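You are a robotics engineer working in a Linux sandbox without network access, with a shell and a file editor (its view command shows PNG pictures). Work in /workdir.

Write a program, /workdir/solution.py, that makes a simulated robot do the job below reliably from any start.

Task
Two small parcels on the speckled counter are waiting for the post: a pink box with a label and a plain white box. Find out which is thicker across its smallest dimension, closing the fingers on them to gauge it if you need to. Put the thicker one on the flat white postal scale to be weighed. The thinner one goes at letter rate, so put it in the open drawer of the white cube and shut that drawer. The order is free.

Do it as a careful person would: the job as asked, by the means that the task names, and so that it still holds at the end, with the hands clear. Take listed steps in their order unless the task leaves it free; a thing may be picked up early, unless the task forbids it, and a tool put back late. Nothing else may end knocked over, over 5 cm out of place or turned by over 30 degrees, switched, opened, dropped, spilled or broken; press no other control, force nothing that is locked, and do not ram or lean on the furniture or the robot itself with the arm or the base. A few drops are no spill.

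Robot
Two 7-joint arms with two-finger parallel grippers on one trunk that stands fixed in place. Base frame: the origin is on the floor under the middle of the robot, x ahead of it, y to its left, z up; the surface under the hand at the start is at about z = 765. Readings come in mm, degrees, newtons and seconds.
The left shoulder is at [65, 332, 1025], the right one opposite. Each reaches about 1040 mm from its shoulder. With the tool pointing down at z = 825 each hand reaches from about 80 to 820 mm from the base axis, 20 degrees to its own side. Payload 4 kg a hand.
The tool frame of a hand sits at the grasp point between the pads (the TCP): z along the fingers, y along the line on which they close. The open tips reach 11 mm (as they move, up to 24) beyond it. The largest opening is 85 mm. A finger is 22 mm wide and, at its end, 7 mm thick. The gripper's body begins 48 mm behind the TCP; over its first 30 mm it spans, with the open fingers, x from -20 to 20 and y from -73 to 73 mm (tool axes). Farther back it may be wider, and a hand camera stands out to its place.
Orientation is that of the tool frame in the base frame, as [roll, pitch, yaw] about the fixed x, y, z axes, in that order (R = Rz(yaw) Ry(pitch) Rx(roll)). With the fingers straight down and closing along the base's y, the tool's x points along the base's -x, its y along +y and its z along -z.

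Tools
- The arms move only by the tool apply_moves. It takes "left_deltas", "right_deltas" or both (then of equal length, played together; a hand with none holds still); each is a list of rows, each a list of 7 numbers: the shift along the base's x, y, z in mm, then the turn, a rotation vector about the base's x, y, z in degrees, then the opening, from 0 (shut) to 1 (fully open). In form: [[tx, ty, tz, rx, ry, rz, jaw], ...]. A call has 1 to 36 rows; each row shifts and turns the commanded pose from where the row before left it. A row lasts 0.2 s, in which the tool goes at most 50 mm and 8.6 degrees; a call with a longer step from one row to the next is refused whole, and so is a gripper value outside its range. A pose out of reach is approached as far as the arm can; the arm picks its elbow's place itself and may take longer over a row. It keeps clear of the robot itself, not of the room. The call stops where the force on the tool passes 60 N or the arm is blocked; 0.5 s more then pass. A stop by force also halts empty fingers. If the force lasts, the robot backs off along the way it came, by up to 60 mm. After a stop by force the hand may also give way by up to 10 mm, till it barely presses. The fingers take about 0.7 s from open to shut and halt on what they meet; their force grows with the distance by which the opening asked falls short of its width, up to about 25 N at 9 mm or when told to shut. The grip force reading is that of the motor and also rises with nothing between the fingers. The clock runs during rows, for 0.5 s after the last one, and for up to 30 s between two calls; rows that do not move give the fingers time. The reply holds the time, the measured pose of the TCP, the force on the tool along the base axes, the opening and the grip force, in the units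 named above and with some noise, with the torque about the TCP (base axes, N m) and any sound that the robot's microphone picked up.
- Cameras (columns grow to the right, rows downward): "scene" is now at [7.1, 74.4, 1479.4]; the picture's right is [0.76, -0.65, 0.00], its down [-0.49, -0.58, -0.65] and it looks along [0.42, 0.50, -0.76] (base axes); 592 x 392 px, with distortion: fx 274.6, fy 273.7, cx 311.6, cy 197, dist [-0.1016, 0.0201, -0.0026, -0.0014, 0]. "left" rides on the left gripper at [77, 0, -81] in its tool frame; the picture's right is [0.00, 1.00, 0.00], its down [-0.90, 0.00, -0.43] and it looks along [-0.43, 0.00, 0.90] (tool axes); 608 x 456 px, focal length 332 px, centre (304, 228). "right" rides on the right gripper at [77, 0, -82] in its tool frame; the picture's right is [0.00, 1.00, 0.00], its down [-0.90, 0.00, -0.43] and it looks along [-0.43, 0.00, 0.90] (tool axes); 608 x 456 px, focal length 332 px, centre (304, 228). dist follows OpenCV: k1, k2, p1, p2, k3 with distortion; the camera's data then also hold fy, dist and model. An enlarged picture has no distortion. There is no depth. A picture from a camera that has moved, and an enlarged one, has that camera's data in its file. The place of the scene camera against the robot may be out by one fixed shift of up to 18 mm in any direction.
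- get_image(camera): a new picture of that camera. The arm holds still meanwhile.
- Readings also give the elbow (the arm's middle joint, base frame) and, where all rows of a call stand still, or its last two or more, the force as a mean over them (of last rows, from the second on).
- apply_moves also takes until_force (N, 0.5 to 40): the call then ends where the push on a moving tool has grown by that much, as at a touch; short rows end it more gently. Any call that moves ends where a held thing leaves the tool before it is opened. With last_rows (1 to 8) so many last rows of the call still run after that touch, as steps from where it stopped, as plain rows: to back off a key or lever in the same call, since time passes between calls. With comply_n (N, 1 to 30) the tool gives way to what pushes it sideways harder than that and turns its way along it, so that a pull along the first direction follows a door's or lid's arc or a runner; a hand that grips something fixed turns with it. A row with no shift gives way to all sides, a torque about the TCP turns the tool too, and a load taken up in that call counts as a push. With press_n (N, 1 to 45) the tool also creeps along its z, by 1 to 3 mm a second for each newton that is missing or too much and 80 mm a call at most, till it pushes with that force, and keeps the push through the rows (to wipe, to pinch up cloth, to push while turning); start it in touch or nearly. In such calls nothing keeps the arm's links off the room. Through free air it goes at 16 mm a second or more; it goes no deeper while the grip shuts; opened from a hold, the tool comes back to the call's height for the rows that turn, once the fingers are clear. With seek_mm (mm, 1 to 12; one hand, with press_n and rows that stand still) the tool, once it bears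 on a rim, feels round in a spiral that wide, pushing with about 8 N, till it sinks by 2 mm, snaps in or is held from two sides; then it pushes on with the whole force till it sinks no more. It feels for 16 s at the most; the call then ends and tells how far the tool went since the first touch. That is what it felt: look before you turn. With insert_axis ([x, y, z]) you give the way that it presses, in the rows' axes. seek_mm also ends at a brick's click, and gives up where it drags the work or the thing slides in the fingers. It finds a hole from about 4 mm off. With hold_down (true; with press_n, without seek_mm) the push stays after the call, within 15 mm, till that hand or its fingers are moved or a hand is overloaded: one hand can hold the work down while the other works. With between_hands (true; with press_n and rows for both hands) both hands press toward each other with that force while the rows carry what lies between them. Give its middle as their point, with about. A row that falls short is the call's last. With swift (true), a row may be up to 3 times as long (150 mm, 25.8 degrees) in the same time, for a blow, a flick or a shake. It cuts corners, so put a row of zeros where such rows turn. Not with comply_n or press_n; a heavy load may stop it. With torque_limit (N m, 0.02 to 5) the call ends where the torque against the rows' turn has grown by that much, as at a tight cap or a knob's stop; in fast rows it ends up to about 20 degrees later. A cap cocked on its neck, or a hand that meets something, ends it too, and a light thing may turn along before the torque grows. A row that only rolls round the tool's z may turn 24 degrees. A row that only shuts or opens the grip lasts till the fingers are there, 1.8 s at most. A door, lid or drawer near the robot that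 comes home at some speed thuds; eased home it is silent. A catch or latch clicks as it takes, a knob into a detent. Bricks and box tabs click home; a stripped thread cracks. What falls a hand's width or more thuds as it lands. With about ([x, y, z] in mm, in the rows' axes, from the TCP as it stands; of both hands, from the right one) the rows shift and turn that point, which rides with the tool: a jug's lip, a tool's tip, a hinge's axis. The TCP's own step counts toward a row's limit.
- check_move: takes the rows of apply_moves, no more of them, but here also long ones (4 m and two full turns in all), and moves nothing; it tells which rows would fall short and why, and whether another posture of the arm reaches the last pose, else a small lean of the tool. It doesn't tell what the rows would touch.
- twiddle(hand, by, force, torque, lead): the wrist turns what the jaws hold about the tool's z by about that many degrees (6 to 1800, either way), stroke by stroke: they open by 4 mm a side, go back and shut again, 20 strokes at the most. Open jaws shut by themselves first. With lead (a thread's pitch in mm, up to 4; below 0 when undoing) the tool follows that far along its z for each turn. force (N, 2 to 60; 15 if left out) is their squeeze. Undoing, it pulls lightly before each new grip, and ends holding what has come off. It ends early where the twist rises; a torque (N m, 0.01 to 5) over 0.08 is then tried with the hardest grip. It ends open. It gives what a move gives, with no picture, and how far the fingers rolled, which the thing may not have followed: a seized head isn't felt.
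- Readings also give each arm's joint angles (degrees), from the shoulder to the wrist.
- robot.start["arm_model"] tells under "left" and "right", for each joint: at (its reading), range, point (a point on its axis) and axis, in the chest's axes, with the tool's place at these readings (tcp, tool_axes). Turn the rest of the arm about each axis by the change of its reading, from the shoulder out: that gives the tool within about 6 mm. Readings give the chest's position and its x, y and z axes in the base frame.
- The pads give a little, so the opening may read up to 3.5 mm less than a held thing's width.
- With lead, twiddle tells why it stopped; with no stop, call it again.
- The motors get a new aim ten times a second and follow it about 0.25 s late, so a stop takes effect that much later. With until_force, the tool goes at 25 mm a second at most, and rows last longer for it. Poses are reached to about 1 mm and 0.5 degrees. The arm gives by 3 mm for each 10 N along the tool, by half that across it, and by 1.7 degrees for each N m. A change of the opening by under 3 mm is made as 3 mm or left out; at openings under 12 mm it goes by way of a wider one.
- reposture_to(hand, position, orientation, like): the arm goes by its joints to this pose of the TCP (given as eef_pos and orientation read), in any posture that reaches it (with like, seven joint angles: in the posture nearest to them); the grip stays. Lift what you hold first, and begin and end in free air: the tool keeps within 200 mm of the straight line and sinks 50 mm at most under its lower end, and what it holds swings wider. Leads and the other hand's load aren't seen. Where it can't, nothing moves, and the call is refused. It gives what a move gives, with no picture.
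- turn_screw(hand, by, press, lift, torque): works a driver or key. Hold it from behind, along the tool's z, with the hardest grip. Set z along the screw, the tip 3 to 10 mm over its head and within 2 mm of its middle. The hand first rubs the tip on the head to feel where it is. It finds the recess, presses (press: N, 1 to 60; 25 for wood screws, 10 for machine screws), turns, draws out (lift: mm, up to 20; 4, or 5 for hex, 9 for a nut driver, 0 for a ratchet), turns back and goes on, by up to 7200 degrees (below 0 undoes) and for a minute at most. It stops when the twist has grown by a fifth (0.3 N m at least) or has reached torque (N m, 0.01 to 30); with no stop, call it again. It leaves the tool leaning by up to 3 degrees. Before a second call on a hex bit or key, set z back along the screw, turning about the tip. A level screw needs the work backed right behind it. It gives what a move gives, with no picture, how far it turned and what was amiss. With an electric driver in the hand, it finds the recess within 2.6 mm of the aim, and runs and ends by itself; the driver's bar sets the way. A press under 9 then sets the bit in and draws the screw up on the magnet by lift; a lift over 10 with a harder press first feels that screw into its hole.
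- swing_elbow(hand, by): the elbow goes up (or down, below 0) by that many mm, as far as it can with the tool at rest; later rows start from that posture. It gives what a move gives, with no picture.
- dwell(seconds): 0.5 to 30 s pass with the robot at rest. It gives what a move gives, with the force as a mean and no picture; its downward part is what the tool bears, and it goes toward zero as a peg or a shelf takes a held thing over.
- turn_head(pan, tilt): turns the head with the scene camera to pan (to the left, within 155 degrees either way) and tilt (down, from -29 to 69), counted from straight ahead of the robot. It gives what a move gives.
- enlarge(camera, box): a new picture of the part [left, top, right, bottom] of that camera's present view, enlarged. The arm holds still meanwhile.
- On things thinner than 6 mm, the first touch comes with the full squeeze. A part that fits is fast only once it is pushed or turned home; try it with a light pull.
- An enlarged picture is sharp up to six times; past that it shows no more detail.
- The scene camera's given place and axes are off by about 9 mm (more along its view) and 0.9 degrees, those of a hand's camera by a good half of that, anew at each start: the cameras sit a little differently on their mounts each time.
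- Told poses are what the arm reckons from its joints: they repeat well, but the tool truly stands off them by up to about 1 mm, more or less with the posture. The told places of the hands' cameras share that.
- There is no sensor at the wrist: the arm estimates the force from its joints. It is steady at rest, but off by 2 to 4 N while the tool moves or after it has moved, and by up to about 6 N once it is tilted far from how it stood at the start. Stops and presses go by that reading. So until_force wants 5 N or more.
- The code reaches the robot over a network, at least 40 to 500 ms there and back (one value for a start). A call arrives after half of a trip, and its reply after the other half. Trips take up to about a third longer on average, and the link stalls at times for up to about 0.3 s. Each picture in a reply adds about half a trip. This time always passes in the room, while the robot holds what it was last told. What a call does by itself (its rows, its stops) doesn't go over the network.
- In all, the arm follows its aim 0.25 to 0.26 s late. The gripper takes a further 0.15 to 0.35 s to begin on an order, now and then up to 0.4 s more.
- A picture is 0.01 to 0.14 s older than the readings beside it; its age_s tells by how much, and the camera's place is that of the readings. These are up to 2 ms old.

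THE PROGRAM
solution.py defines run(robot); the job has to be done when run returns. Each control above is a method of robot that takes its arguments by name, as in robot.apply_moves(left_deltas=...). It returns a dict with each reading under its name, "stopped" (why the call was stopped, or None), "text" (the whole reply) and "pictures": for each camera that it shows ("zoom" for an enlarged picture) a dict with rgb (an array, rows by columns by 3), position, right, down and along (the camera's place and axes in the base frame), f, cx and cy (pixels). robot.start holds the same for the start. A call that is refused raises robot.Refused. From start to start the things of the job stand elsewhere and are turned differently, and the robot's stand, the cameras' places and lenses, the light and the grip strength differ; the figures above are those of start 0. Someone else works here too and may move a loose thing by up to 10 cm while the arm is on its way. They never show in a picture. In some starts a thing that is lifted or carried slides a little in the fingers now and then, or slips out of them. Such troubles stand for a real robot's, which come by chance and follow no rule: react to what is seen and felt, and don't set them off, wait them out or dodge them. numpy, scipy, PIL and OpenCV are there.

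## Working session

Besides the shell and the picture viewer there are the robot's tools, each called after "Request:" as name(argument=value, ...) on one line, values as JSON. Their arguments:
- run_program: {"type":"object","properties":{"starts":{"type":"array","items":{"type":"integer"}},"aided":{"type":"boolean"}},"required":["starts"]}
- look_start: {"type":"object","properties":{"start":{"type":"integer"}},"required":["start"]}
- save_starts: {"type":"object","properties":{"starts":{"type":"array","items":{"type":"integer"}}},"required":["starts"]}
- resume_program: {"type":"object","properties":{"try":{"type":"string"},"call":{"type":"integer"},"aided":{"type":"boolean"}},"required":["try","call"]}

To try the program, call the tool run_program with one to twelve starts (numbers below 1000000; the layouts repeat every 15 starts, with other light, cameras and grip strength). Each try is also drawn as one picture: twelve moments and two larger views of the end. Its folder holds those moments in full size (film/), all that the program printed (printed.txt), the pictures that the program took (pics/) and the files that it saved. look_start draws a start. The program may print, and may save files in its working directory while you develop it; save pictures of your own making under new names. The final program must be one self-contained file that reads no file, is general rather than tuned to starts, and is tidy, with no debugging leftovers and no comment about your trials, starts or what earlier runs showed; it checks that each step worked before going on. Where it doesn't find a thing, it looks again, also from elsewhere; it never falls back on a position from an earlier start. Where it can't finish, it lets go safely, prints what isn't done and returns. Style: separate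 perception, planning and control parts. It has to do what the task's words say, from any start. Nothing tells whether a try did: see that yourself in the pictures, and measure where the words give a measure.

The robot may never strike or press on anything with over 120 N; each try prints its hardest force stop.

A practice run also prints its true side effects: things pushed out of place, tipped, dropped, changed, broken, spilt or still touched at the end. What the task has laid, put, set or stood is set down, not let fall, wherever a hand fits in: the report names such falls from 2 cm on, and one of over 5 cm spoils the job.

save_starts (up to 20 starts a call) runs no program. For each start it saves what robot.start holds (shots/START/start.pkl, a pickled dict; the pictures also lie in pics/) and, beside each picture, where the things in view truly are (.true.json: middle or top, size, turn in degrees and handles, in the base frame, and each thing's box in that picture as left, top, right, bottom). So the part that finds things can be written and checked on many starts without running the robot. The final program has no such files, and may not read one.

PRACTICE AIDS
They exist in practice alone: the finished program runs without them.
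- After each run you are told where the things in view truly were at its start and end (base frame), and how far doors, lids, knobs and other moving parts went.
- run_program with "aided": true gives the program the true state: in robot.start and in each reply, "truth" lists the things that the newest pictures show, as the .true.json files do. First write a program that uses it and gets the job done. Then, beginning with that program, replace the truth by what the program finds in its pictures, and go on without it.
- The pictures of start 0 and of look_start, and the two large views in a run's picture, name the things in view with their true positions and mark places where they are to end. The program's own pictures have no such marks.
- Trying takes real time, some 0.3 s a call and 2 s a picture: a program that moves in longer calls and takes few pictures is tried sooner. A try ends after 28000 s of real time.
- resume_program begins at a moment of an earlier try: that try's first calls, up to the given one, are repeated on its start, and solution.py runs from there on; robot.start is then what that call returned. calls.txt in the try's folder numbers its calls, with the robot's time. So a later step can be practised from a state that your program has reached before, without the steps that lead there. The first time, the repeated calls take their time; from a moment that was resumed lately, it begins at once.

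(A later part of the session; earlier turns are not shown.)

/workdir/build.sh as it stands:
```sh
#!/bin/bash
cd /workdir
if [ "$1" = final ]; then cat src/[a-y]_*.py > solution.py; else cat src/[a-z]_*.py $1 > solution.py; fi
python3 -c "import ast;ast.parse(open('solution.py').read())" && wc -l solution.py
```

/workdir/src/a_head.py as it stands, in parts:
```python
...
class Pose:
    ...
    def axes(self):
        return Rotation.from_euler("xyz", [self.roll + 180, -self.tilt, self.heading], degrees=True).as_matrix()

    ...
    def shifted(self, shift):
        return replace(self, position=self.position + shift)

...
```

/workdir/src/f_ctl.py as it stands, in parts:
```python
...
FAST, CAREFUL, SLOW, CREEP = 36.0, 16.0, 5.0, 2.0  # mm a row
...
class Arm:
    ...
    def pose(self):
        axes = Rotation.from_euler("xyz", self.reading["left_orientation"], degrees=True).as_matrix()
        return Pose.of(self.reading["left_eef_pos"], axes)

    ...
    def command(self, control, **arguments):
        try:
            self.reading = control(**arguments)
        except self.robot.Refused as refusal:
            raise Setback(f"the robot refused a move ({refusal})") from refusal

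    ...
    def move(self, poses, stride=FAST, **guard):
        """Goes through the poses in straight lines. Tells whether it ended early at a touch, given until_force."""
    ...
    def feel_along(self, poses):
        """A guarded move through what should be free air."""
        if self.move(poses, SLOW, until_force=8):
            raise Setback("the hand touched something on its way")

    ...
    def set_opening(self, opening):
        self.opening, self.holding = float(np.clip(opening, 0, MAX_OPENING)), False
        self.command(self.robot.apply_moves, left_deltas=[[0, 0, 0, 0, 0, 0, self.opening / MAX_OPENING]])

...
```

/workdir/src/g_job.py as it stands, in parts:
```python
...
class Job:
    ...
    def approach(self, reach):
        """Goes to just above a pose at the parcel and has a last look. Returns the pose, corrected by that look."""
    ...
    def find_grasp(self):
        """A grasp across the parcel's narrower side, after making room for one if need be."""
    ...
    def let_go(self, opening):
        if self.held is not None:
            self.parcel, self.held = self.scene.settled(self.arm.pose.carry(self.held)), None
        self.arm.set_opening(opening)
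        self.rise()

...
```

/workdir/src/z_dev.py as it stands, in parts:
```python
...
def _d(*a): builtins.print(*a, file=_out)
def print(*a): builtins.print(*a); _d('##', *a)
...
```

View /workdir/viz/sheet.png

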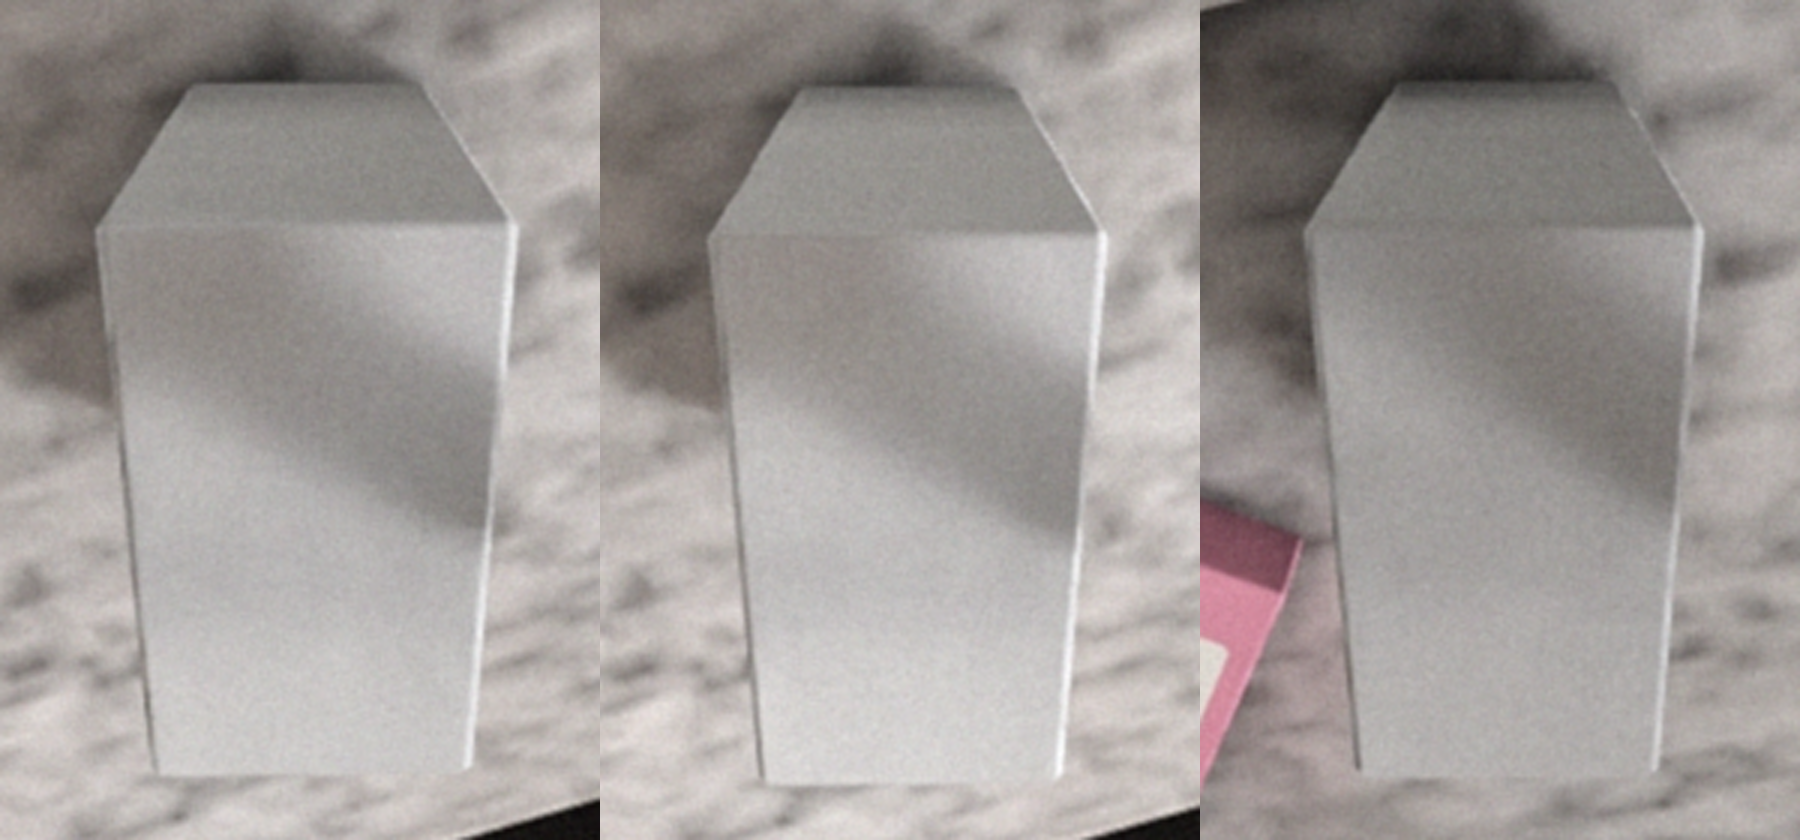

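```bash
cd /workdir && grep -i -l -E "crack|crush|broke|dent" runs/*/out.txt runs/*/printed.txt runs/*/calls.txt 2>/dev/null; grep -i -h -E "crack|crush|broke" runs/*/out.txt runs/*/printed.txt | cut -c1-330 | head; echo; for d in runs/00[89]_* runs/01*; do echo -n "${d#runs/}: "; grep -E "grip/(gauge/)?set_opening" $d/out.txt | sed -E 's/^[0-9]+ (\S+) .* w ([0-9.]+) ([0-9.]+) .*/\1 \2 \3/' | awk '$2<53 && $2>40 {printf "%s%s/%s ", ($1 ~ /gauge/ ? "" : "*"), $2, $3}'; echo; done | cut -c1-260
```

```text
runs/005_start5/printed.txt
lift 43.0 [319.7, 238.0, 895.1] [-14  13 -39 128  12  42 -60] elb [ 145  358 1436] F [1.1, 1.9, -0.5] w 45.1 21.4  {'heard': 'crack'}

008_start0: 52.1/0.4 49.0/8.4 *49.0/6.8 51.3/0.4 49.8/3.0 *49.8/4.8 
008_start1: 51.8/0.0 49.7/2.0 *49.3/6.5 52.6/0.0 50.0/1.5 49.3/11.0 *49.7/4.2 
008_start2: 52.5/0.1 49.9/1.3 49.3/14.1 *49.3/8.1 
009_start10: *49.3/7.7 
009_start11: *49.2/11.0 *52.9/0.1 *49.2/12.6 
009_start12: *52.8/0.1 *49.2/14.0 
009_start13: *49.3/11.0 
009_start14: *49.1/5.8 
009_start3: *49.2/6.3 *49.6/7.2 
009_start4: *49.2/9.0 
009_start5: *49.3/8.8 
009_start6: *49.6/6.1 
009_start7: *49.2/9.1 
009_start8: *49.1/8.6 
009_start9: *52.7/0.0 *48.7/14.5 
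010_start12: *52.8/0.1 *49.2/14.4 *49.2/9.9 
010_start14: *49.7/5.9 *49.1/5.3 
010_start2: *49.6/8.8 *49.3/9.9 
010_start22: *49.1/7.7 
010_start29: *49.2/8.6 *49.6/8.8 
010_start7: *49.2/8.7 *49.2/8.7 
010_start8: *49.6/7.7 *49.1/7.3 
010_start9: *52.1/0.0 *48.7/15.0 *52.7/0.0 *48.7/15.6 
011_start0: 51.3/0.1 49.8/3.7 51.3/0.2 49.8/3.6 51.3/0.0 49.8/2.4 51.7/0.2 49.8/4.0 
011_start10: 51.2/0.1 49.6/5.7 *49.3/8.4 50.9/0.0 49.6/4.2 *49.3/7.8 
011_start12: 51.2/0.1 49.6/7.8 *49.2/11.4 51.2/0.1 49.2/9.1 *52.8/0.0 *49.2/14.1 
011_start2: 51.2/0.2 49.6/6.1 *49.6/8.3 51.2/0.0 49.6/4.5 *49.6/7.3 
011_start7: 52.1/0.1 49.6/5.2 *49.2/10.8 51.1/0.1 49.6/4.7 *49.2/8.9 
011_start9: 52.1/0.3 49.6/3.5 *49.1/9.8 52.5/0.0 49.6/3.4 *49.1/9.8 
012_start0: 51.3/0.0 49.8/3.4 *49.8/4.1 
012_start10: 51.2/0.4 49.6/3.5 *49.3/8.0 
012_start12: 51.2/0.3 49.2/14.6 *49.2/12.1 
012_start2: 51.2/0.4 49.6/5.6 *49.3/8.8 
012_start4: 51.2/0.0 49.5/3.5 *49.2/9.5 
012_start7: 51.1/0.1 49.6/4.1 *49.2/9.1 
013_start1: 50.4/0.1 49.7/5.8 50.8/0.3 49.3/6.0 
013_start13: 51.2/0.6 49.3/7.5 *52.9/0.0 *49.3/10.9 51.2/0.1 49.3/5.6 *49.3/10.9 
013_start14: 51.2/0.2 49.7/4.2 *49.7/5.1 
013_start3: 51.1/0.0 49.6/7.9 
013_start5: 51.2/0.0 49.6/3.2 *49.3/7.1 51.2/0.3 49.6/2.9 *49.3/6.5 
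013_start8: 51.2/0.0 49.1/6.7 *49.1/8.1 
014_start0: 51.3/0.2 49.8/2.7 *49.8/4.2 51.3/0.1 49.8/3.2 *49.8/4.8 51.3/0.0 49.8/3.0 *49.8/5.0 51.3/0.1 49.8/3.3 *49.8/4.8 
014_start4: 51.2/0.5 48.8/13.3 *46.9/2.5 51.2/0.1 48.5/0.1 46.5/6.8 *51.2/0.1 *46.5/10.5 51.2/0.0 48.5/0.0 46.5/6.6 *51.2/0.1 *46.5/10.0 
014_start6: 50.4/0.3 49.2/7.2 50.0/0.5 49.2/6.4 52.8/0.1 50.0/0.2 49.6/6.3 50.0/0.3 49.2/5.8 50.4/0.3 49.2/8.0 50.4/0.4 49.2/6.4 
014_start9: 52.5/0.1 49.6/3.7 *49.1/9.7 52.5/0.1 49.6/3.6 *49.1/10.5 52.5/0.1 49.6/3.3 *49.1/11.0 52.5/0.0 49.6/3.7 *49.1/11.5 52.5/0.1 49.6/3.7 *49.1/9.7 
```

```bash
cd /workdir && cat > test_grip.py <<'E'


# ---- test only: force against asked opening on the white parcel ----
def _try(arm, start, asked, note=''):
    arm.set_opening(start); w0 = arm.width
    arm.set_opening(asked); a = (arm.width, arm.grip_force)
    arm.command(arm.robot.dwell, seconds=0.5)
    print(f'{note} from {w0:.1f} asked {asked:.1f}: w {a[0]} F {a[1]} | later w {arm.width} F {arm.grip_force} {arm.reading.get("heard", "")}')
def _steps(self):
    self.colour = 'white'
    arm = self.arm
    arm.feel_along([self.approach(self.find_grasp())])
    for asked in (50.5, 50, 49.5, 49, 48.5, 48, 47.5): _try(arm, asked + 3.5, asked, 'short')
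    for asked in (49.5, 49, 48.5, 48): _try(arm, 62, asked, 'long')
    for off in (2.5, -2.5, 1.2):
        arm.set_opening(62)
        arm.move([arm.pose.shifted(arm.pose.axes[:, 1] * off)], SLOW)
        arm.set_opening(54.5)
        _try(arm, 51.2, 47.9, f'off {off}')
    for asked in (47, 46.5, 46, 45.5, 45, 44.5, 44):
        _try(arm, 53, asked, 'deep')
    _try(arm, 53, 48, 'check')
    self.let_go(80)
    return []
Job.steps = _steps
E
./build.sh test_grip.py
```

```text
1666 solution.py
```

Request:
run_program(starts=[0,4,9,12], aided=true)

```text
start 0: the program ran to its end; ended at 155 s after 98 calls; force stops 0; side effects: none; picture: runs/015_start0/film.png
truly, at the start (base frame, mm): tag pack middle [632.0, 198.0, 815.0], turned 122.0 degrees; postal scale pan top [710.0, 429.0, 783.0], turned 0.0 degrees; clip box middle [458.0, 324.0, 777.0], turned 116.0 degrees; white cube lower drawer compartment top [481.0, 822.0, 786.0], turned -90.0 degrees; white cube lower drawer middle [463.0, 822.0, 835.0], slid to 200.0 (shut 0.0, open 225.0); white backdrop board middle [490.0, -154.0, 767.0], turned 3.0 degrees
truly, at the end (base frame, mm): tag pack middle [634.0, 195.0, 815.0], turned 121.0 degrees; postal scale pan top [710.0, 429.0, 783.0], turned 0.0 degrees; clip box middle [458.0, 324.0, 777.0], turned 116.0 degrees; white cube lower drawer middle [463.0, 822.0, 835.0], slid to 200.0 (shut 0.0, open 225.0); postal scale middle [710.0, 411.0, 774.0], turned 0.0 degrees; sewing machine start button middle [557.0, -710.0, 950.0], slid to -0.0 (shut 0.0, open 3.0); white backdrop board middle [490.0, -154.0, 767.0], turned 3.0 degrees
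truly, parts that move: white cube lower drawer slides from 0 (shut) to 225 (open) mm: 200 at the start, 200 to 200 on the way, 200 at the end; postal scale tare button slides from 0 (shut) to 2 (open) mm: -0 at the start, -0 to -0 on the way, -0 at the end; white cube upper drawer slides from 0 (shut) to 225 (open) mm: 0 at the start, 0 to 0 on the way, 0 at the end; sewing machine start button slides from 0 (shut) to 3 (open) mm: -0 at the start, -0 to -0 on the way, -0 at the end
short from 54.3 asked 50.5: w 50.5 F 0.0 | later w 50.5 F 0.0 
short from 53.2 asked 50.0: w 50.5 F 0.0 | later w 50.5 F 0.1 
short from 53.2 asked 49.5: w 50.2 F 1.3 | later w 50.2 F 0.4 
short from 52.8 asked 49.0: w 49.8 F 2.0 | later w 49.8 F 1.9 
short from 52.8 asked 48.5: w 49.8 F 2.0 | later w 49.8 F 2.2 
short from 52.8 asked 48.0: w 49.8 F 2.7 | later w 49.8 F 1.6 
short from 49.8 asked 47.5: w 49.8 F 3.8 | later w 49.8 F 5.2 
long from 62.3 asked 49.5: w 50.2 F 0.8 | later w 50.2 F 1.1 
long from 61.9 asked 49.0: w 49.8 F 2.1 | later w 49.8 F 1.7 
long from 62.7 asked 48.5: w 49.8 F 2.2 | later w 49.8 F 2.7 
long from 62.7 asked 48.0: w 49.8 F 2.6 | later w 49.8 F 2.2 
off 2.5 from 51.7 asked 47.9: w 49.8 F 4.4 | later w 49.8 F 3.7 
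off -2.5 from 51.7 asked 47.9: w 49.8 F 2.8 | later w 49.8 F 2.4 
off 1.2 from 51.7 asked 47.9: w 49.8 F 4.2 | later w 49.8 F 4.3 
deep from 53.2 asked 47.0: w 49.8 F 4.8 | later w 49.8 F 4.4 
deep from 53.2 asked 46.5: w 49.0 F 7.1 | later w 49.0 F 6.2 
deep from 53.2 asked 46.0: w 49.0 F 7.0 | later w 49.0 F 7.4 
deep from 53.2 asked 45.5: w 49.0 F 9.2 | later w 49.0 F 9.1 
deep from 52.8 asked 45.0: w 49.0 F 9.6 | later w 49.0 F 9.6 
deep from 52.8 asked 44.5: w 49.0 F 9.9 | later w 49.0 F 9.9 
deep from 52.8 asked 44.0: w 49.0 F 11.7 | later w 49.0 F 12.1 
check from 53.6 asked 48.0: w 49.8 F 2.4 | later w 49.8 F 2.2

start 4: the program ran to its end; ended at 165 s after 98 calls; force stops 0; side effects: shelf pack broken; picture: runs/015_start4/film.png
truly, at the start (base frame, mm): tag pack middle [423.0, 147.0, 815.0], turned -113.0 degrees; postal scale pan top [610.0, 348.0, 783.0], turned 0.0 degrees; clip box middle [384.0, 372.0, 777.0], turned -128.0 degrees; white cube lower drawer compartment top [431.0, 772.0, 786.0], turned -90.0 degrees; white cube lower drawer middle [413.0, 772.0, 835.0], slid to 200.0 (shut 0.0, open 225.0); white backdrop board middle [390.0, -235.0, 767.0], turned 3.0 degrees; scrunchie middle [180.0, 650.0, 738.0], turned 52.0 degrees; white cube upper drawer middle [613.0, 772.0, 995.0], slid to 0.0 (shut 0.0, open 225.0); beaded wooden stand middle [630.0, 760.0, 1179.0], turned 0.0 degrees; postal scale middle [610.0, 330.0, 774.0], turned 0.0 degrees; scrunchie middle [180.0, 750.0, 738.0], turned 1.0 degrees
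truly, at the end (base frame, mm): tag pack middle [423.0, 148.0, 815.0], turned -113.0 degrees; postal scale pan top [610.0, 348.0, 783.0], turned 0.0 degrees; clip box middle [384.0, 372.0, 777.0], turned -128.0 degrees; white cube lower drawer middle [413.0, 772.0, 835.0], slid to 200.0 (shut 0.0, open 225.0); postal scale middle [610.0, 330.0, 774.0], turned 0.0 degrees; white backdrop board middle [390.0, -235.0, 767.0], turned 3.0 degrees
truly, parts that move: white cube lower drawer slides from 0 (shut) to 225 (open) mm: 200 at the start, 200 to 200 on the way, 200 at the end; white cube upper drawer slides from 0 (shut) to 225 (open) mm: 0 at the start, 0 to 0 on the way, 0 at the end; postal scale tare button slides from 0 (shut) to 2 (open) mm: -0 at the start, -0 to -0 on the way, -0 at the end
short from 54.5 asked 50.5: w 50.5 F 0.2 | later w 50.5 F 0.3 
short from 53.1 asked 50.0: w 50.5 F 0.0 | later w 50.5 F 0.1 
short from 53.1 asked 49.5: w 50.2 F 1.7 | later w 50.2 F 1.5 
short from 52.8 asked 49.0: w 49.5 F 2.4 | later w 49.5 F 2.2 
short from 52.5 asked 48.5: w 49.5 F 3.4 | later w 49.5 F 3.0 
short from 52.5 asked 48.0: w 49.2 F 14.3 | later w 50.8 F 0.0 
short from 50.8 asked 47.5: w 47.9 F 0.0 | later w 47.9 F 0.1 
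long from 62.0 asked 49.5: w 50.2 F 0.0 | later w 50.2 F 0.1 
long from 62.0 asked 49.0: w 48.8 F 0.0 | later w 48.8 F 0.1 
long from 62.0 asked 48.5: w 48.8 F 0.0 | later w 48.8 F 0.1 
long from 62.0 asked 48.0: w 47.5 F 0.0 | later w 47.5 F 0.1 
off 2.5 from 51.5 asked 47.9: w 47.9 F 0.4 | later w 47.9 F 0.0 
off -2.5 from 52.1 asked 47.9: w 47.9 F 0.2 | later w 47.9 F 0.6 
off 1.2 from 50.8 asked 47.9: w 47.9 F 0.1 | later w 47.9 F 0.1 
deep from 52.8 asked 47.0: w 47.2 F 0.7 | later w 47.2 F 0.6 
deep from 53.1 asked 46.5: w 47.2 F 0.3 | later w 47.2 F 0.4 
deep from 53.1 asked 46.0: w 47.2 F 2.7 | later w 47.2 F 2.7 
deep from 52.8 asked 45.5: w 43.9 F 0.1 | later w 45.9 F 0.0 
deep from 52.8 asked 45.0: w 45.2 F 1.3 | later w 45.2 F 0.6 
deep from 53.1 asked 44.5: w 45.2 F 0.6 | later w 45.2 F 0.1 
deep from 53.1 asked 44.0: w 45.2 F 2.6 | later w 45.2 F 2.3 
check from 52.8 asked 48.0: w 47.9 F 0.1 | later w 47.9 F 0.0

start 9: the program ran to its end; ended at 163 s after 98 calls; force stops 0; side effects: shelf pack broken; picture: runs/015_start9/film.png
truly, at the start (base frame, mm): tag pack middle [412.0, 241.0, 815.0], turned 100.0 degrees; postal scale pan top [660.0, 384.0, 783.0], turned 0.0 degrees; clip box middle [414.0, 500.0, 777.0], turned -122.0 degrees; white cube lower drawer middle [413.0, 872.0, 835.0], slid to 200.0 (shut 0.0, open 225.0); white backdrop board middle [440.0, -199.0, 767.0], turned 3.0 degrees; label printer print button middle [611.0, 790.0, 1272.0], slid to -0.0 (shut 0.0, open 3.0)
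truly, at the end (base frame, mm): tag pack middle [413.0, 239.0, 815.0], turned 100.0 degrees; clip box middle [414.0, 500.0, 777.0], turned -122.0 degrees; white cube lower drawer middle [413.0, 872.0, 835.0], slid to 200.0 (shut 0.0, open 225.0); sewing machine reverse button middle [507.0, -660.0, 985.0], slid to -0.0 (shut 0.0, open 3.0); sewing machine start button middle [507.0, -660.0, 950.0], slid to -0.0 (shut 0.0, open 3.0); postal scale middle [660.0, 366.0, 774.0], turned 0.0 degrees; sewing machine needle bar middle [556.0, -675.0, 899.0], slid to 0.3 (shut 0.0, open 20.0); white backdrop board middle [440.0, -199.0, 767.0], turned 3.0 degrees; sewing machine bobbin door middle [442.0, -675.0, 806.0], turned to 0.0 degrees (shut 0.0, open 92.0); sewing machine presser foot middle [571.0, -675.0, 877.0], slid to 0.1 (shut 0.0, open 12.0); leather bookmark middle [320.0, -670.0, 766.0], turned -90.0 degrees
truly, parts that move: white cube lower drawer slides from 0 (shut) to 225 (open) mm: 200 at the start, 200 to 200 on the way, 200 at the end; label printer print button slides from 0 (shut) to 3 (open) mm: -0 at the start, -0 to -0 on the way, -0 at the end; postal scale tare button slides from 0 (shut) to 2 (open) mm: -0 at the start, -0 to -0 on the way, -0 at the end; sewing machine reverse button slides from 0 (shut) to 3 (open) mm: -0 at the start, -0 to -0 on the way, -0 at the end; sewing machine start button slides from 0 (shut) to 3 (open) mm: -0 at the start, -0 to -0 on the way, -0 at the end; sewing machine needle bar slides from 0 (shut) to 20 (open) mm: 0.3 at the start, 0.3 to 0.3 on the way, 0.3 at the end; sewing machine bobbin door turns from 0 (shut) to 92 (open) degrees: 0 at the start, 0 to 0 on the way, 0 at the end; sewing machine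 presser foot slides from 0 (shut) to 12 (open) mm: 0.1 at the start, 0.1 to 0.1 on the way, 0.1 at the end
short from 54.4 asked 50.5: w 50.4 F 0.0 | later w 50.4 F 0.0 
short from 53.1 asked 50.0: w 50.4 F 0.0 | later w 50.4 F 0.0 
short from 53.1 asked 49.5: w 50.0 F 1.1 | later w 50.0 F 1.2 
short from 52.7 asked 49.0: w 49.6 F 3.2 | later w 49.6 F 2.5 
short from 52.5 asked 48.5: w 49.6 F 3.7 | later w 49.6 F 2.8 
short from 52.5 asked 48.0: w 49.1 F 7.5 | later w 49.6 F 4.9 
short from 51.2 asked 47.5: w 49.1 F 6.4 | later w 49.1 F 6.2 
long from 61.9 asked 49.5: w 50.0 F 0.1 | later w 50.0 F 0.1 
long from 61.9 asked 49.0: w 49.6 F 1.9 | later w 49.6 F 1.9 
long from 62.8 asked 48.5: w 49.6 F 3.0 | later w 49.6 F 2.9 
long from 62.4 asked 48.0: w 48.3 F 0.4 | later w 48.3 F 1.4 
off 2.5 from 51.2 asked 47.9: w 48.3 F 0.6 | later w 48.3 F 0.7 
off -2.5 from 51.7 asked 47.9: w 48.3 F 0.0 | later w 48.3 F 0.3 
off 1.2 from 51.7 asked 47.9: w 48.3 F 2.1 | later w 48.3 F 1.6 
deep from 53.1 asked 47.0: w 46.8 F 31.1 | later w 47.7 F 0.0 crack
deep from 53.5 asked 46.5: w 46.8 F 0.3 | later w 46.8 F 0.4 
deep from 53.5 asked 46.0: w 46.4 F 2.4 | later w 46.4 F 2.2 
deep from 53.1 asked 45.5: w 46.4 F 3.1 | later w 46.4 F 3.5 
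deep from 53.1 asked 45.0: w 54.8 F 0.0 | later w 45.1 F 0.6 
deep from 53.1 asked 44.5: w 45.1 F 2.6 | later w 45.1 F 2.7 
deep from 52.7 asked 44.0: w 45.1 F 2.8 | later w 45.1 F 3.1 
check from 52.7 asked 48.0: w 48.1 F 0.0 | later w 48.1 F 0.1

start 12: the program ran to its end; ended at 181 s after 98 calls; force stops 0; side effects: none; picture: runs/015_start12/film.png
truly, at the start (base frame, mm): tag pack middle [345.0, 62.0, 815.0], turned -144.0 degrees; postal scale pan top [660.0, 216.0, 783.0], turned 0.0 degrees; clip box middle [399.0, 384.0, 777.0], turned -123.0 degrees; white cube lower drawer compartment top [431.0, 822.0, 786.0], turned -90.0 degrees; white cube lower drawer middle [413.0, 822.0, 835.0], slid to 200.0 (shut 0.0, open 225.0); beaded wooden stand middle [630.0, 810.0, 1179.0], turned 0.0 degrees; postal scale middle [660.0, 198.0, 774.0], turned 0.0 degrees; white cube upper drawer middle [613.0, 822.0, 995.0], slid to 0.0 (shut 0.0, open 225.0); postal scale tare button middle [715.0, 112.0, 784.0], slid to -0.0 (shut 0.0, open 2.0)
truly, at the end (base frame, mm): tag pack middle [341.0, 59.0, 815.0], turned -144.0 degrees; clip box middle [399.0, 384.0, 777.0], turned -123.0 degrees; white backdrop board middle [440.0, -367.0, 767.0], turned 3.0 degrees; sewing machine start button middle [507.0, -710.0, 950.0], slid to -0.0 (shut 0.0, open 3.0); postal scale middle [660.0, 198.0, 774.0], turned 0.0 degrees
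truly, parts that move: white cube lower drawer slides from 0 (shut) to 225 (open) mm: 200 at the start, 200 to 200 on the way, 200 at the end; white cube upper drawer slides from 0 (shut) to 225 (open) mm: 0 at the start, 0 to 0 on the way, 0 at the end; postal scale tare button slides from 0 (shut) to 2 (open) mm: -0 at the start, -0 to -0 on the way, -0 at the end; sewing machine start button slides from 0 (shut) to 3 (open) mm: -0 at the start, -0 to -0 on the way, -0 at the end
short from 54.4 asked 50.5: w 50.4 F 0.1 | later w 50.4 F 0.5 
short from 53.2 asked 50.0: w 50.4 F 0.0 | later w 50.4 F 0.0 
short from 53.2 asked 49.5: w 50.0 F 1.9 | later w 50.0 F 1.4 
short from 52.8 asked 49.0: w 49.6 F 2.9 | later w 49.6 F 3.1 
short from 52.4 asked 48.5: w 49.6 F 3.6 | later w 49.6 F 4.0 
short from 52.4 asked 48.0: w 48.0 F 0.7 | later w 48.0 F 1.5 
short from 51.2 asked 47.5: w 48.4 F 0.3 | later w 48.4 F 0.1 
long from 62.4 asked 49.5: w 49.2 F 0.0 | later w 49.2 F 0.1 
long from 62.4 asked 49.0: w 49.2 F 0.1 | later w 49.2 F 0.1 
long from 62.4 asked 48.5: w 48.4 F 0.1 | later w 48.4 F 0.3 
long from 62.4 asked 48.0: w 48.4 F 0.0 | later w 48.4 F 0.0 
off 2.5 from 51.2 asked 47.9: w 48.4 F 0.1 | later w 48.4 F 0.0 
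off -2.5 from 51.2 asked 47.9: w 48.4 F 0.2 | later w 48.4 F 0.3 
off 1.2 from 51.2 asked 47.9: w 48.4 F 0.7 | later w 48.4 F 0.1 
deep from 53.2 asked 47.0: w 47.2 F 29.1 | later w 47.6 F 0.5 
deep from 53.6 asked 46.5: w 47.2 F 3.0 | later w 47.2 F 3.1 
deep from 53.2 asked 46.0: w 47.2 F 3.7 | later w 47.2 F 3.2 
deep from 53.2 asked 45.5: w 46.8 F 14.8 | later w 47.2 F 6.0 
deep from 52.8 asked 45.0: w 47.2 F 7.4 | later w 47.2 F 7.6 
deep from 53.6 asked 44.5: w 46.8 F 11.4 | later w 46.8 F 11.1 
deep from 53.2 asked 44.0: w 46.8 F 15.0 | later w 46.8 F 14.6 
check from 53.2 asked 48.0: w 48.0 F 0.1 | later w 48.0 F 0.1
```

```bash
cd /workdir && cat > test_grip.py <<'E'


# ---- test only: force against asked opening ----
def _try(arm, start, asked, dwells=1):
    arm.set_opening(start)
    arm.set_opening(asked); out = [f'{arm.width}/{arm.grip_force}{arm.reading.get("heard", "")}']
    for _ in range(dwells):
        arm.command(arm.robot.dwell, seconds=0.5); out.append(f'{arm.width}/{arm.grip_force}{arm.reading.get("heard", "")}')
    return ' '.join(out)
def _steps(self):
    arm = self.arm
    self.colour = 'pink'
    arm.feel_along([self.approach(self.find_grasp())])
    for short in np.arange(0, 4.6, 0.25):
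        _d(f'@@ pink short {short:.2f}:', _try(arm, 64, 60 - short, 2), '|', _try(arm, 64, 60 - short, 0), '|', _try(arm, 72, 60 - short, 0))
    self.let_go(80)
    self.colour = 'white'
    arm.feel_along([self.approach(self.find_grasp())])
    for short, start in ((3.2, 53.5), (3.2, 65), (2.8, 53.5), (3.8, 53.5), (1.0, 53.5), (1.3, 53.5), (2.5, 53.5)):
        _d(f'@@ white short {short} from {start}:', ' | '.join(_try(arm, start, 50 - short, 0) for _ in range(8)))
    self.let_go(80)
    return []
Job.steps = _steps
E
./build.sh test_grip.py
```

```text
1664 solution.py
```

Request:
run_program(starts=[4,9,12,11], aided=true)

```text
start 4: the program ran to its end; ended at 415 s after 293 calls; force stops 0; side effects: none; picture: runs/016_start4/film.png
truly, at the start (base frame, mm): tag pack middle [423.0, 147.0, 815.0], turned -113.0 degrees; postal scale pan top [610.0, 348.0, 783.0], turned 0.0 degrees; clip box middle [384.0, 372.0, 777.0], turned -128.0 degrees; white cube lower drawer compartment top [431.0, 772.0, 786.0], turned -90.0 degrees; white cube lower drawer middle [413.0, 772.0, 835.0], slid to 200.0 (shut 0.0, open 225.0); white backdrop board middle [390.0, -235.0, 767.0], turned 3.0 degrees; scrunchie middle [180.0, 650.0, 738.0], turned 52.0 degrees; white cube upper drawer middle [613.0, 772.0, 995.0], slid to 0.0 (shut 0.0, open 225.0); beaded wooden stand middle [630.0, 760.0, 1179.0], turned 0.0 degrees; postal scale middle [610.0, 330.0, 774.0], turned 0.0 degrees; scrunchie middle [180.0, 750.0, 738.0], turned 1.0 degrees
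truly, at the end (base frame, mm): tag pack middle [425.0, 149.0, 815.0], turned -113.0 degrees; postal scale pan top [610.0, 348.0, 783.0], turned 0.0 degrees; clip box middle [384.0, 373.0, 777.0], turned -128.0 degrees; white cube lower drawer middle [413.0, 772.0, 835.0], slid to 200.0 (shut 0.0, open 225.0); postal scale middle [610.0, 330.0, 774.0], turned 0.0 degrees; white backdrop board middle [390.0, -235.0, 767.0], turned 3.0 degrees
truly, parts that move: white cube lower drawer slides from 0 (shut) to 225 (open) mm: 200 at the start, 200 to 200 on the way, 200 at the end; white cube upper drawer slides from 0 (shut) to 225 (open) mm: 0 at the start, 0 to 0 on the way, 0 at the end; postal scale tare button slides from 0 (shut) to 2 (open) mm: -0 at the start, -0 to -0 on the way, -0 at the end; white desk upper corner drawer slides from 0 (shut) to 268 (open) mm: 0 at the start, 0 to 0 on the way, 0 at the end; white desk lower corner drawer slides from 0 (shut) to 268 (open) mm: 0 at the start, 0 to 0 on the way, 0 at the end

start 9: the program ran to its end; ended at 410 s after 293 calls; force stops 0; side effects: none; picture: runs/016_start9/film.png
truly, at the start (base frame, mm): tag pack middle [412.0, 241.0, 815.0], turned 100.0 degrees; postal scale pan top [660.0, 384.0, 783.0], turned 0.0 degrees; clip box middle [414.0, 500.0, 777.0], turned -122.0 degrees; white cube lower drawer middle [413.0, 872.0, 835.0], slid to 200.0 (shut 0.0, open 225.0); white backdrop board middle [440.0, -199.0, 767.0], turned 3.0 degrees; label printer print button middle [611.0, 790.0, 1272.0], slid to -0.0 (shut 0.0, open 3.0)
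truly, at the end (base frame, mm): tag pack middle [414.0, 239.0, 815.0], turned 100.0 degrees; clip box middle [415.0, 499.0, 777.0], turned -122.0 degrees; white cube lower drawer middle [413.0, 872.0, 835.0], slid to 200.0 (shut 0.0, open 225.0); sewing machine reverse button middle [507.0, -660.0, 985.0], slid to -0.0 (shut 0.0, open 3.0); sewing machine start button middle [507.0, -660.0, 950.0], slid to -0.0 (shut 0.0, open 3.0); postal scale middle [660.0, 366.0, 774.0], turned 0.0 degrees; sewing machine needle bar middle [556.0, -675.0, 899.0], slid to 0.3 (shut 0.0, open 20.0); white backdrop board middle [440.0, -199.0, 767.0], turned 3.0 degrees; sewing machine bobbin door middle [442.0, -675.0, 806.0], turned to 0.0 degrees (shut 0.0, open 92.0); sewing machine presser foot middle [571.0, -675.0, 877.0], slid to 0.1 (shut 0.0, open 12.0); leather bookmark middle [320.0, -670.0, 766.0], turned -90.0 degrees
truly, parts that move: white cube lower drawer slides from 0 (shut) to 225 (open) mm: 200 at the start, 200 to 200 on the way, 200 at the end; label printer print button slides from 0 (shut) to 3 (open) mm: -0 at the start, -0 to -0 on the way, -0 at the end; postal scale tare button slides from 0 (shut) to 2 (open) mm: -0 at the start, -0 to -0 on the way, -0 at the end; white cube upper drawer slides from 0 (shut) to 225 (open) mm: 0 at the start, 0 to 0 on the way, 0 at the end; white desk upper corner drawer slides from 0 (shut) to 268 (open) mm: 0 at the start, 0 to 0 on the way, 0 at the end; white desk lower corner drawer slides from 0 (shut) to 268 (open) mm: 0 at the start, 0 to 0 on the way, 0 at the end; sewing machine reverse button slides from 0 (shut) to 3 (open) mm: -0 at the start, -0 to -0 on the way, -0 at the end; sewing machine start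 button slides from 0 (shut) to 3 (open) mm: -0 at the start, -0 to -0 on the way, -0 at the end

start 12: the program ran to its end; ended at 459 s after 293 calls; force stops 0; side effects: none; picture: runs/016_start12/film.png
truly, at the start (base frame, mm): tag pack middle [345.0, 62.0, 815.0], turned -144.0 degrees; postal scale pan top [660.0, 216.0, 783.0], turned 0.0 degrees; clip box middle [399.0, 384.0, 777.0], turned -123.0 degrees; white cube lower drawer compartment top [431.0, 822.0, 786.0], turned -90.0 degrees; white cube lower drawer middle [413.0, 822.0, 835.0], slid to 200.0 (shut 0.0, open 225.0); beaded wooden stand middle [630.0, 810.0, 1179.0], turned 0.0 degrees; postal scale middle [660.0, 198.0, 774.0], turned 0.0 degrees; white cube upper drawer middle [613.0, 822.0, 995.0], slid to 0.0 (shut 0.0, open 225.0); postal scale tare button middle [715.0, 112.0, 784.0], slid to -0.0 (shut 0.0, open 2.0)
truly, at the end (base frame, mm): tag pack middle [342.0, 62.0, 815.0], turned -144.0 degrees; postal scale pan top [660.0, 216.0, 783.0], turned 0.0 degrees; clip box middle [398.0, 383.0, 777.0], turned -122.0 degrees; white cube lower drawer middle [413.0, 822.0, 835.0], slid to 200.0 (shut 0.0, open 225.0); white backdrop board middle [440.0, -367.0, 767.0], turned 3.0 degrees; sewing machine start button middle [507.0, -710.0, 950.0], slid to -0.0 (shut 0.0, open 3.0); postal scale middle [660.0, 198.0, 774.0], turned 0.0 degrees
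truly, parts that move: white cube lower drawer slides from 0 (shut) to 225 (open) mm: 200 at the start, 200 to 200 on the way, 200 at the end; white cube upper drawer slides from 0 (shut) to 225 (open) mm: 0 at the start, 0 to 0 on the way, 0 at the end; postal scale tare button slides from 0 (shut) to 2 (open) mm: -0 at the start, -0 to -0 on the way, -0 at the end; white desk upper corner drawer slides from 0 (shut) to 268 (open) mm: 0 at the start, 0 to 0 on the way, 0 at the end; sewing machine start button slides from 0 (shut) to 3 (open) mm: -0 at the start, -0 to -0 on the way, -0 at the end

start 11: the program ran to its end; ended at 468 s after 293 calls; force stops 0; side effects: none; picture: runs/016_start11/film.png
truly, at the start (base frame, mm): tag pack middle [514.0, 99.0, 815.0], turned -101.0 degrees; postal scale pan top [662.0, 398.0, 783.0], turned 0.0 degrees; clip box middle [464.0, 512.0, 777.0], turned -137.0 degrees; white cube lower drawer compartment top [481.0, 822.0, 786.0], turned -90.0 degrees; white cube lower drawer middle [463.0, 822.0, 835.0], slid to 200.0 (shut 0.0, open 225.0); label printer print button middle [661.0, 740.0, 1272.0], slid to -0.0 (shut 0.0, open 3.0); beaded wooden stand middle [680.0, 810.0, 1179.0], turned 0.0 degrees; white cube upper drawer middle [663.0, 822.0, 995.0], slid to 0.0 (shut 0.0, open 225.0); scrunchie middle [230.0, 700.0, 738.0], turned 52.0 degrees; label printer middle [665.0, 835.0, 1276.0], turned -55.0 degrees; white backdrop board middle [442.0, -185.0, 767.0], turned 3.0 degrees
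truly, at the end (base frame, mm): tag pack middle [516.0, 100.0, 815.0], turned -101.0 degrees; postal scale pan top [662.0, 398.0, 783.0], turned 0.0 degrees; clip box middle [465.0, 514.0, 777.0], turned -137.0 degrees; white cube lower drawer middle [463.0, 822.0, 835.0], slid to 200.0 (shut 0.0, open 225.0); white backdrop board middle [442.0, -185.0, 767.0], turned 3.0 degrees; postal scale middle [662.0, 380.0, 774.0], turned 0.0 degrees
truly, parts that move: white cube lower drawer slides from 0 (shut) to 225 (open) mm: 200 at the start, 200 to 200 on the way, 200 at the end; label printer print button slides from 0 (shut) to 3 (open) mm: -0 at the start, -0 to -0 on the way, -0 at the end; white cube upper drawer slides from 0 (shut) to 225 (open) mm: 0 at the start, 0 to 0 on the way, 0 at the end; postal scale tare button slides from 0 (shut) to 2 (open) mm: -0 at the start, -0 to -0 on the way, -0 at the end; white desk upper corner drawer slides from 0 (shut) to 268 (open) mm: 0 at the start, 0 to 0 on the way, 0 at the end; white desk lower corner drawer slides from 0 (shut) to 268 (open) mm: 0 at the start, 0 to 0 on the way, 0 at the end
```

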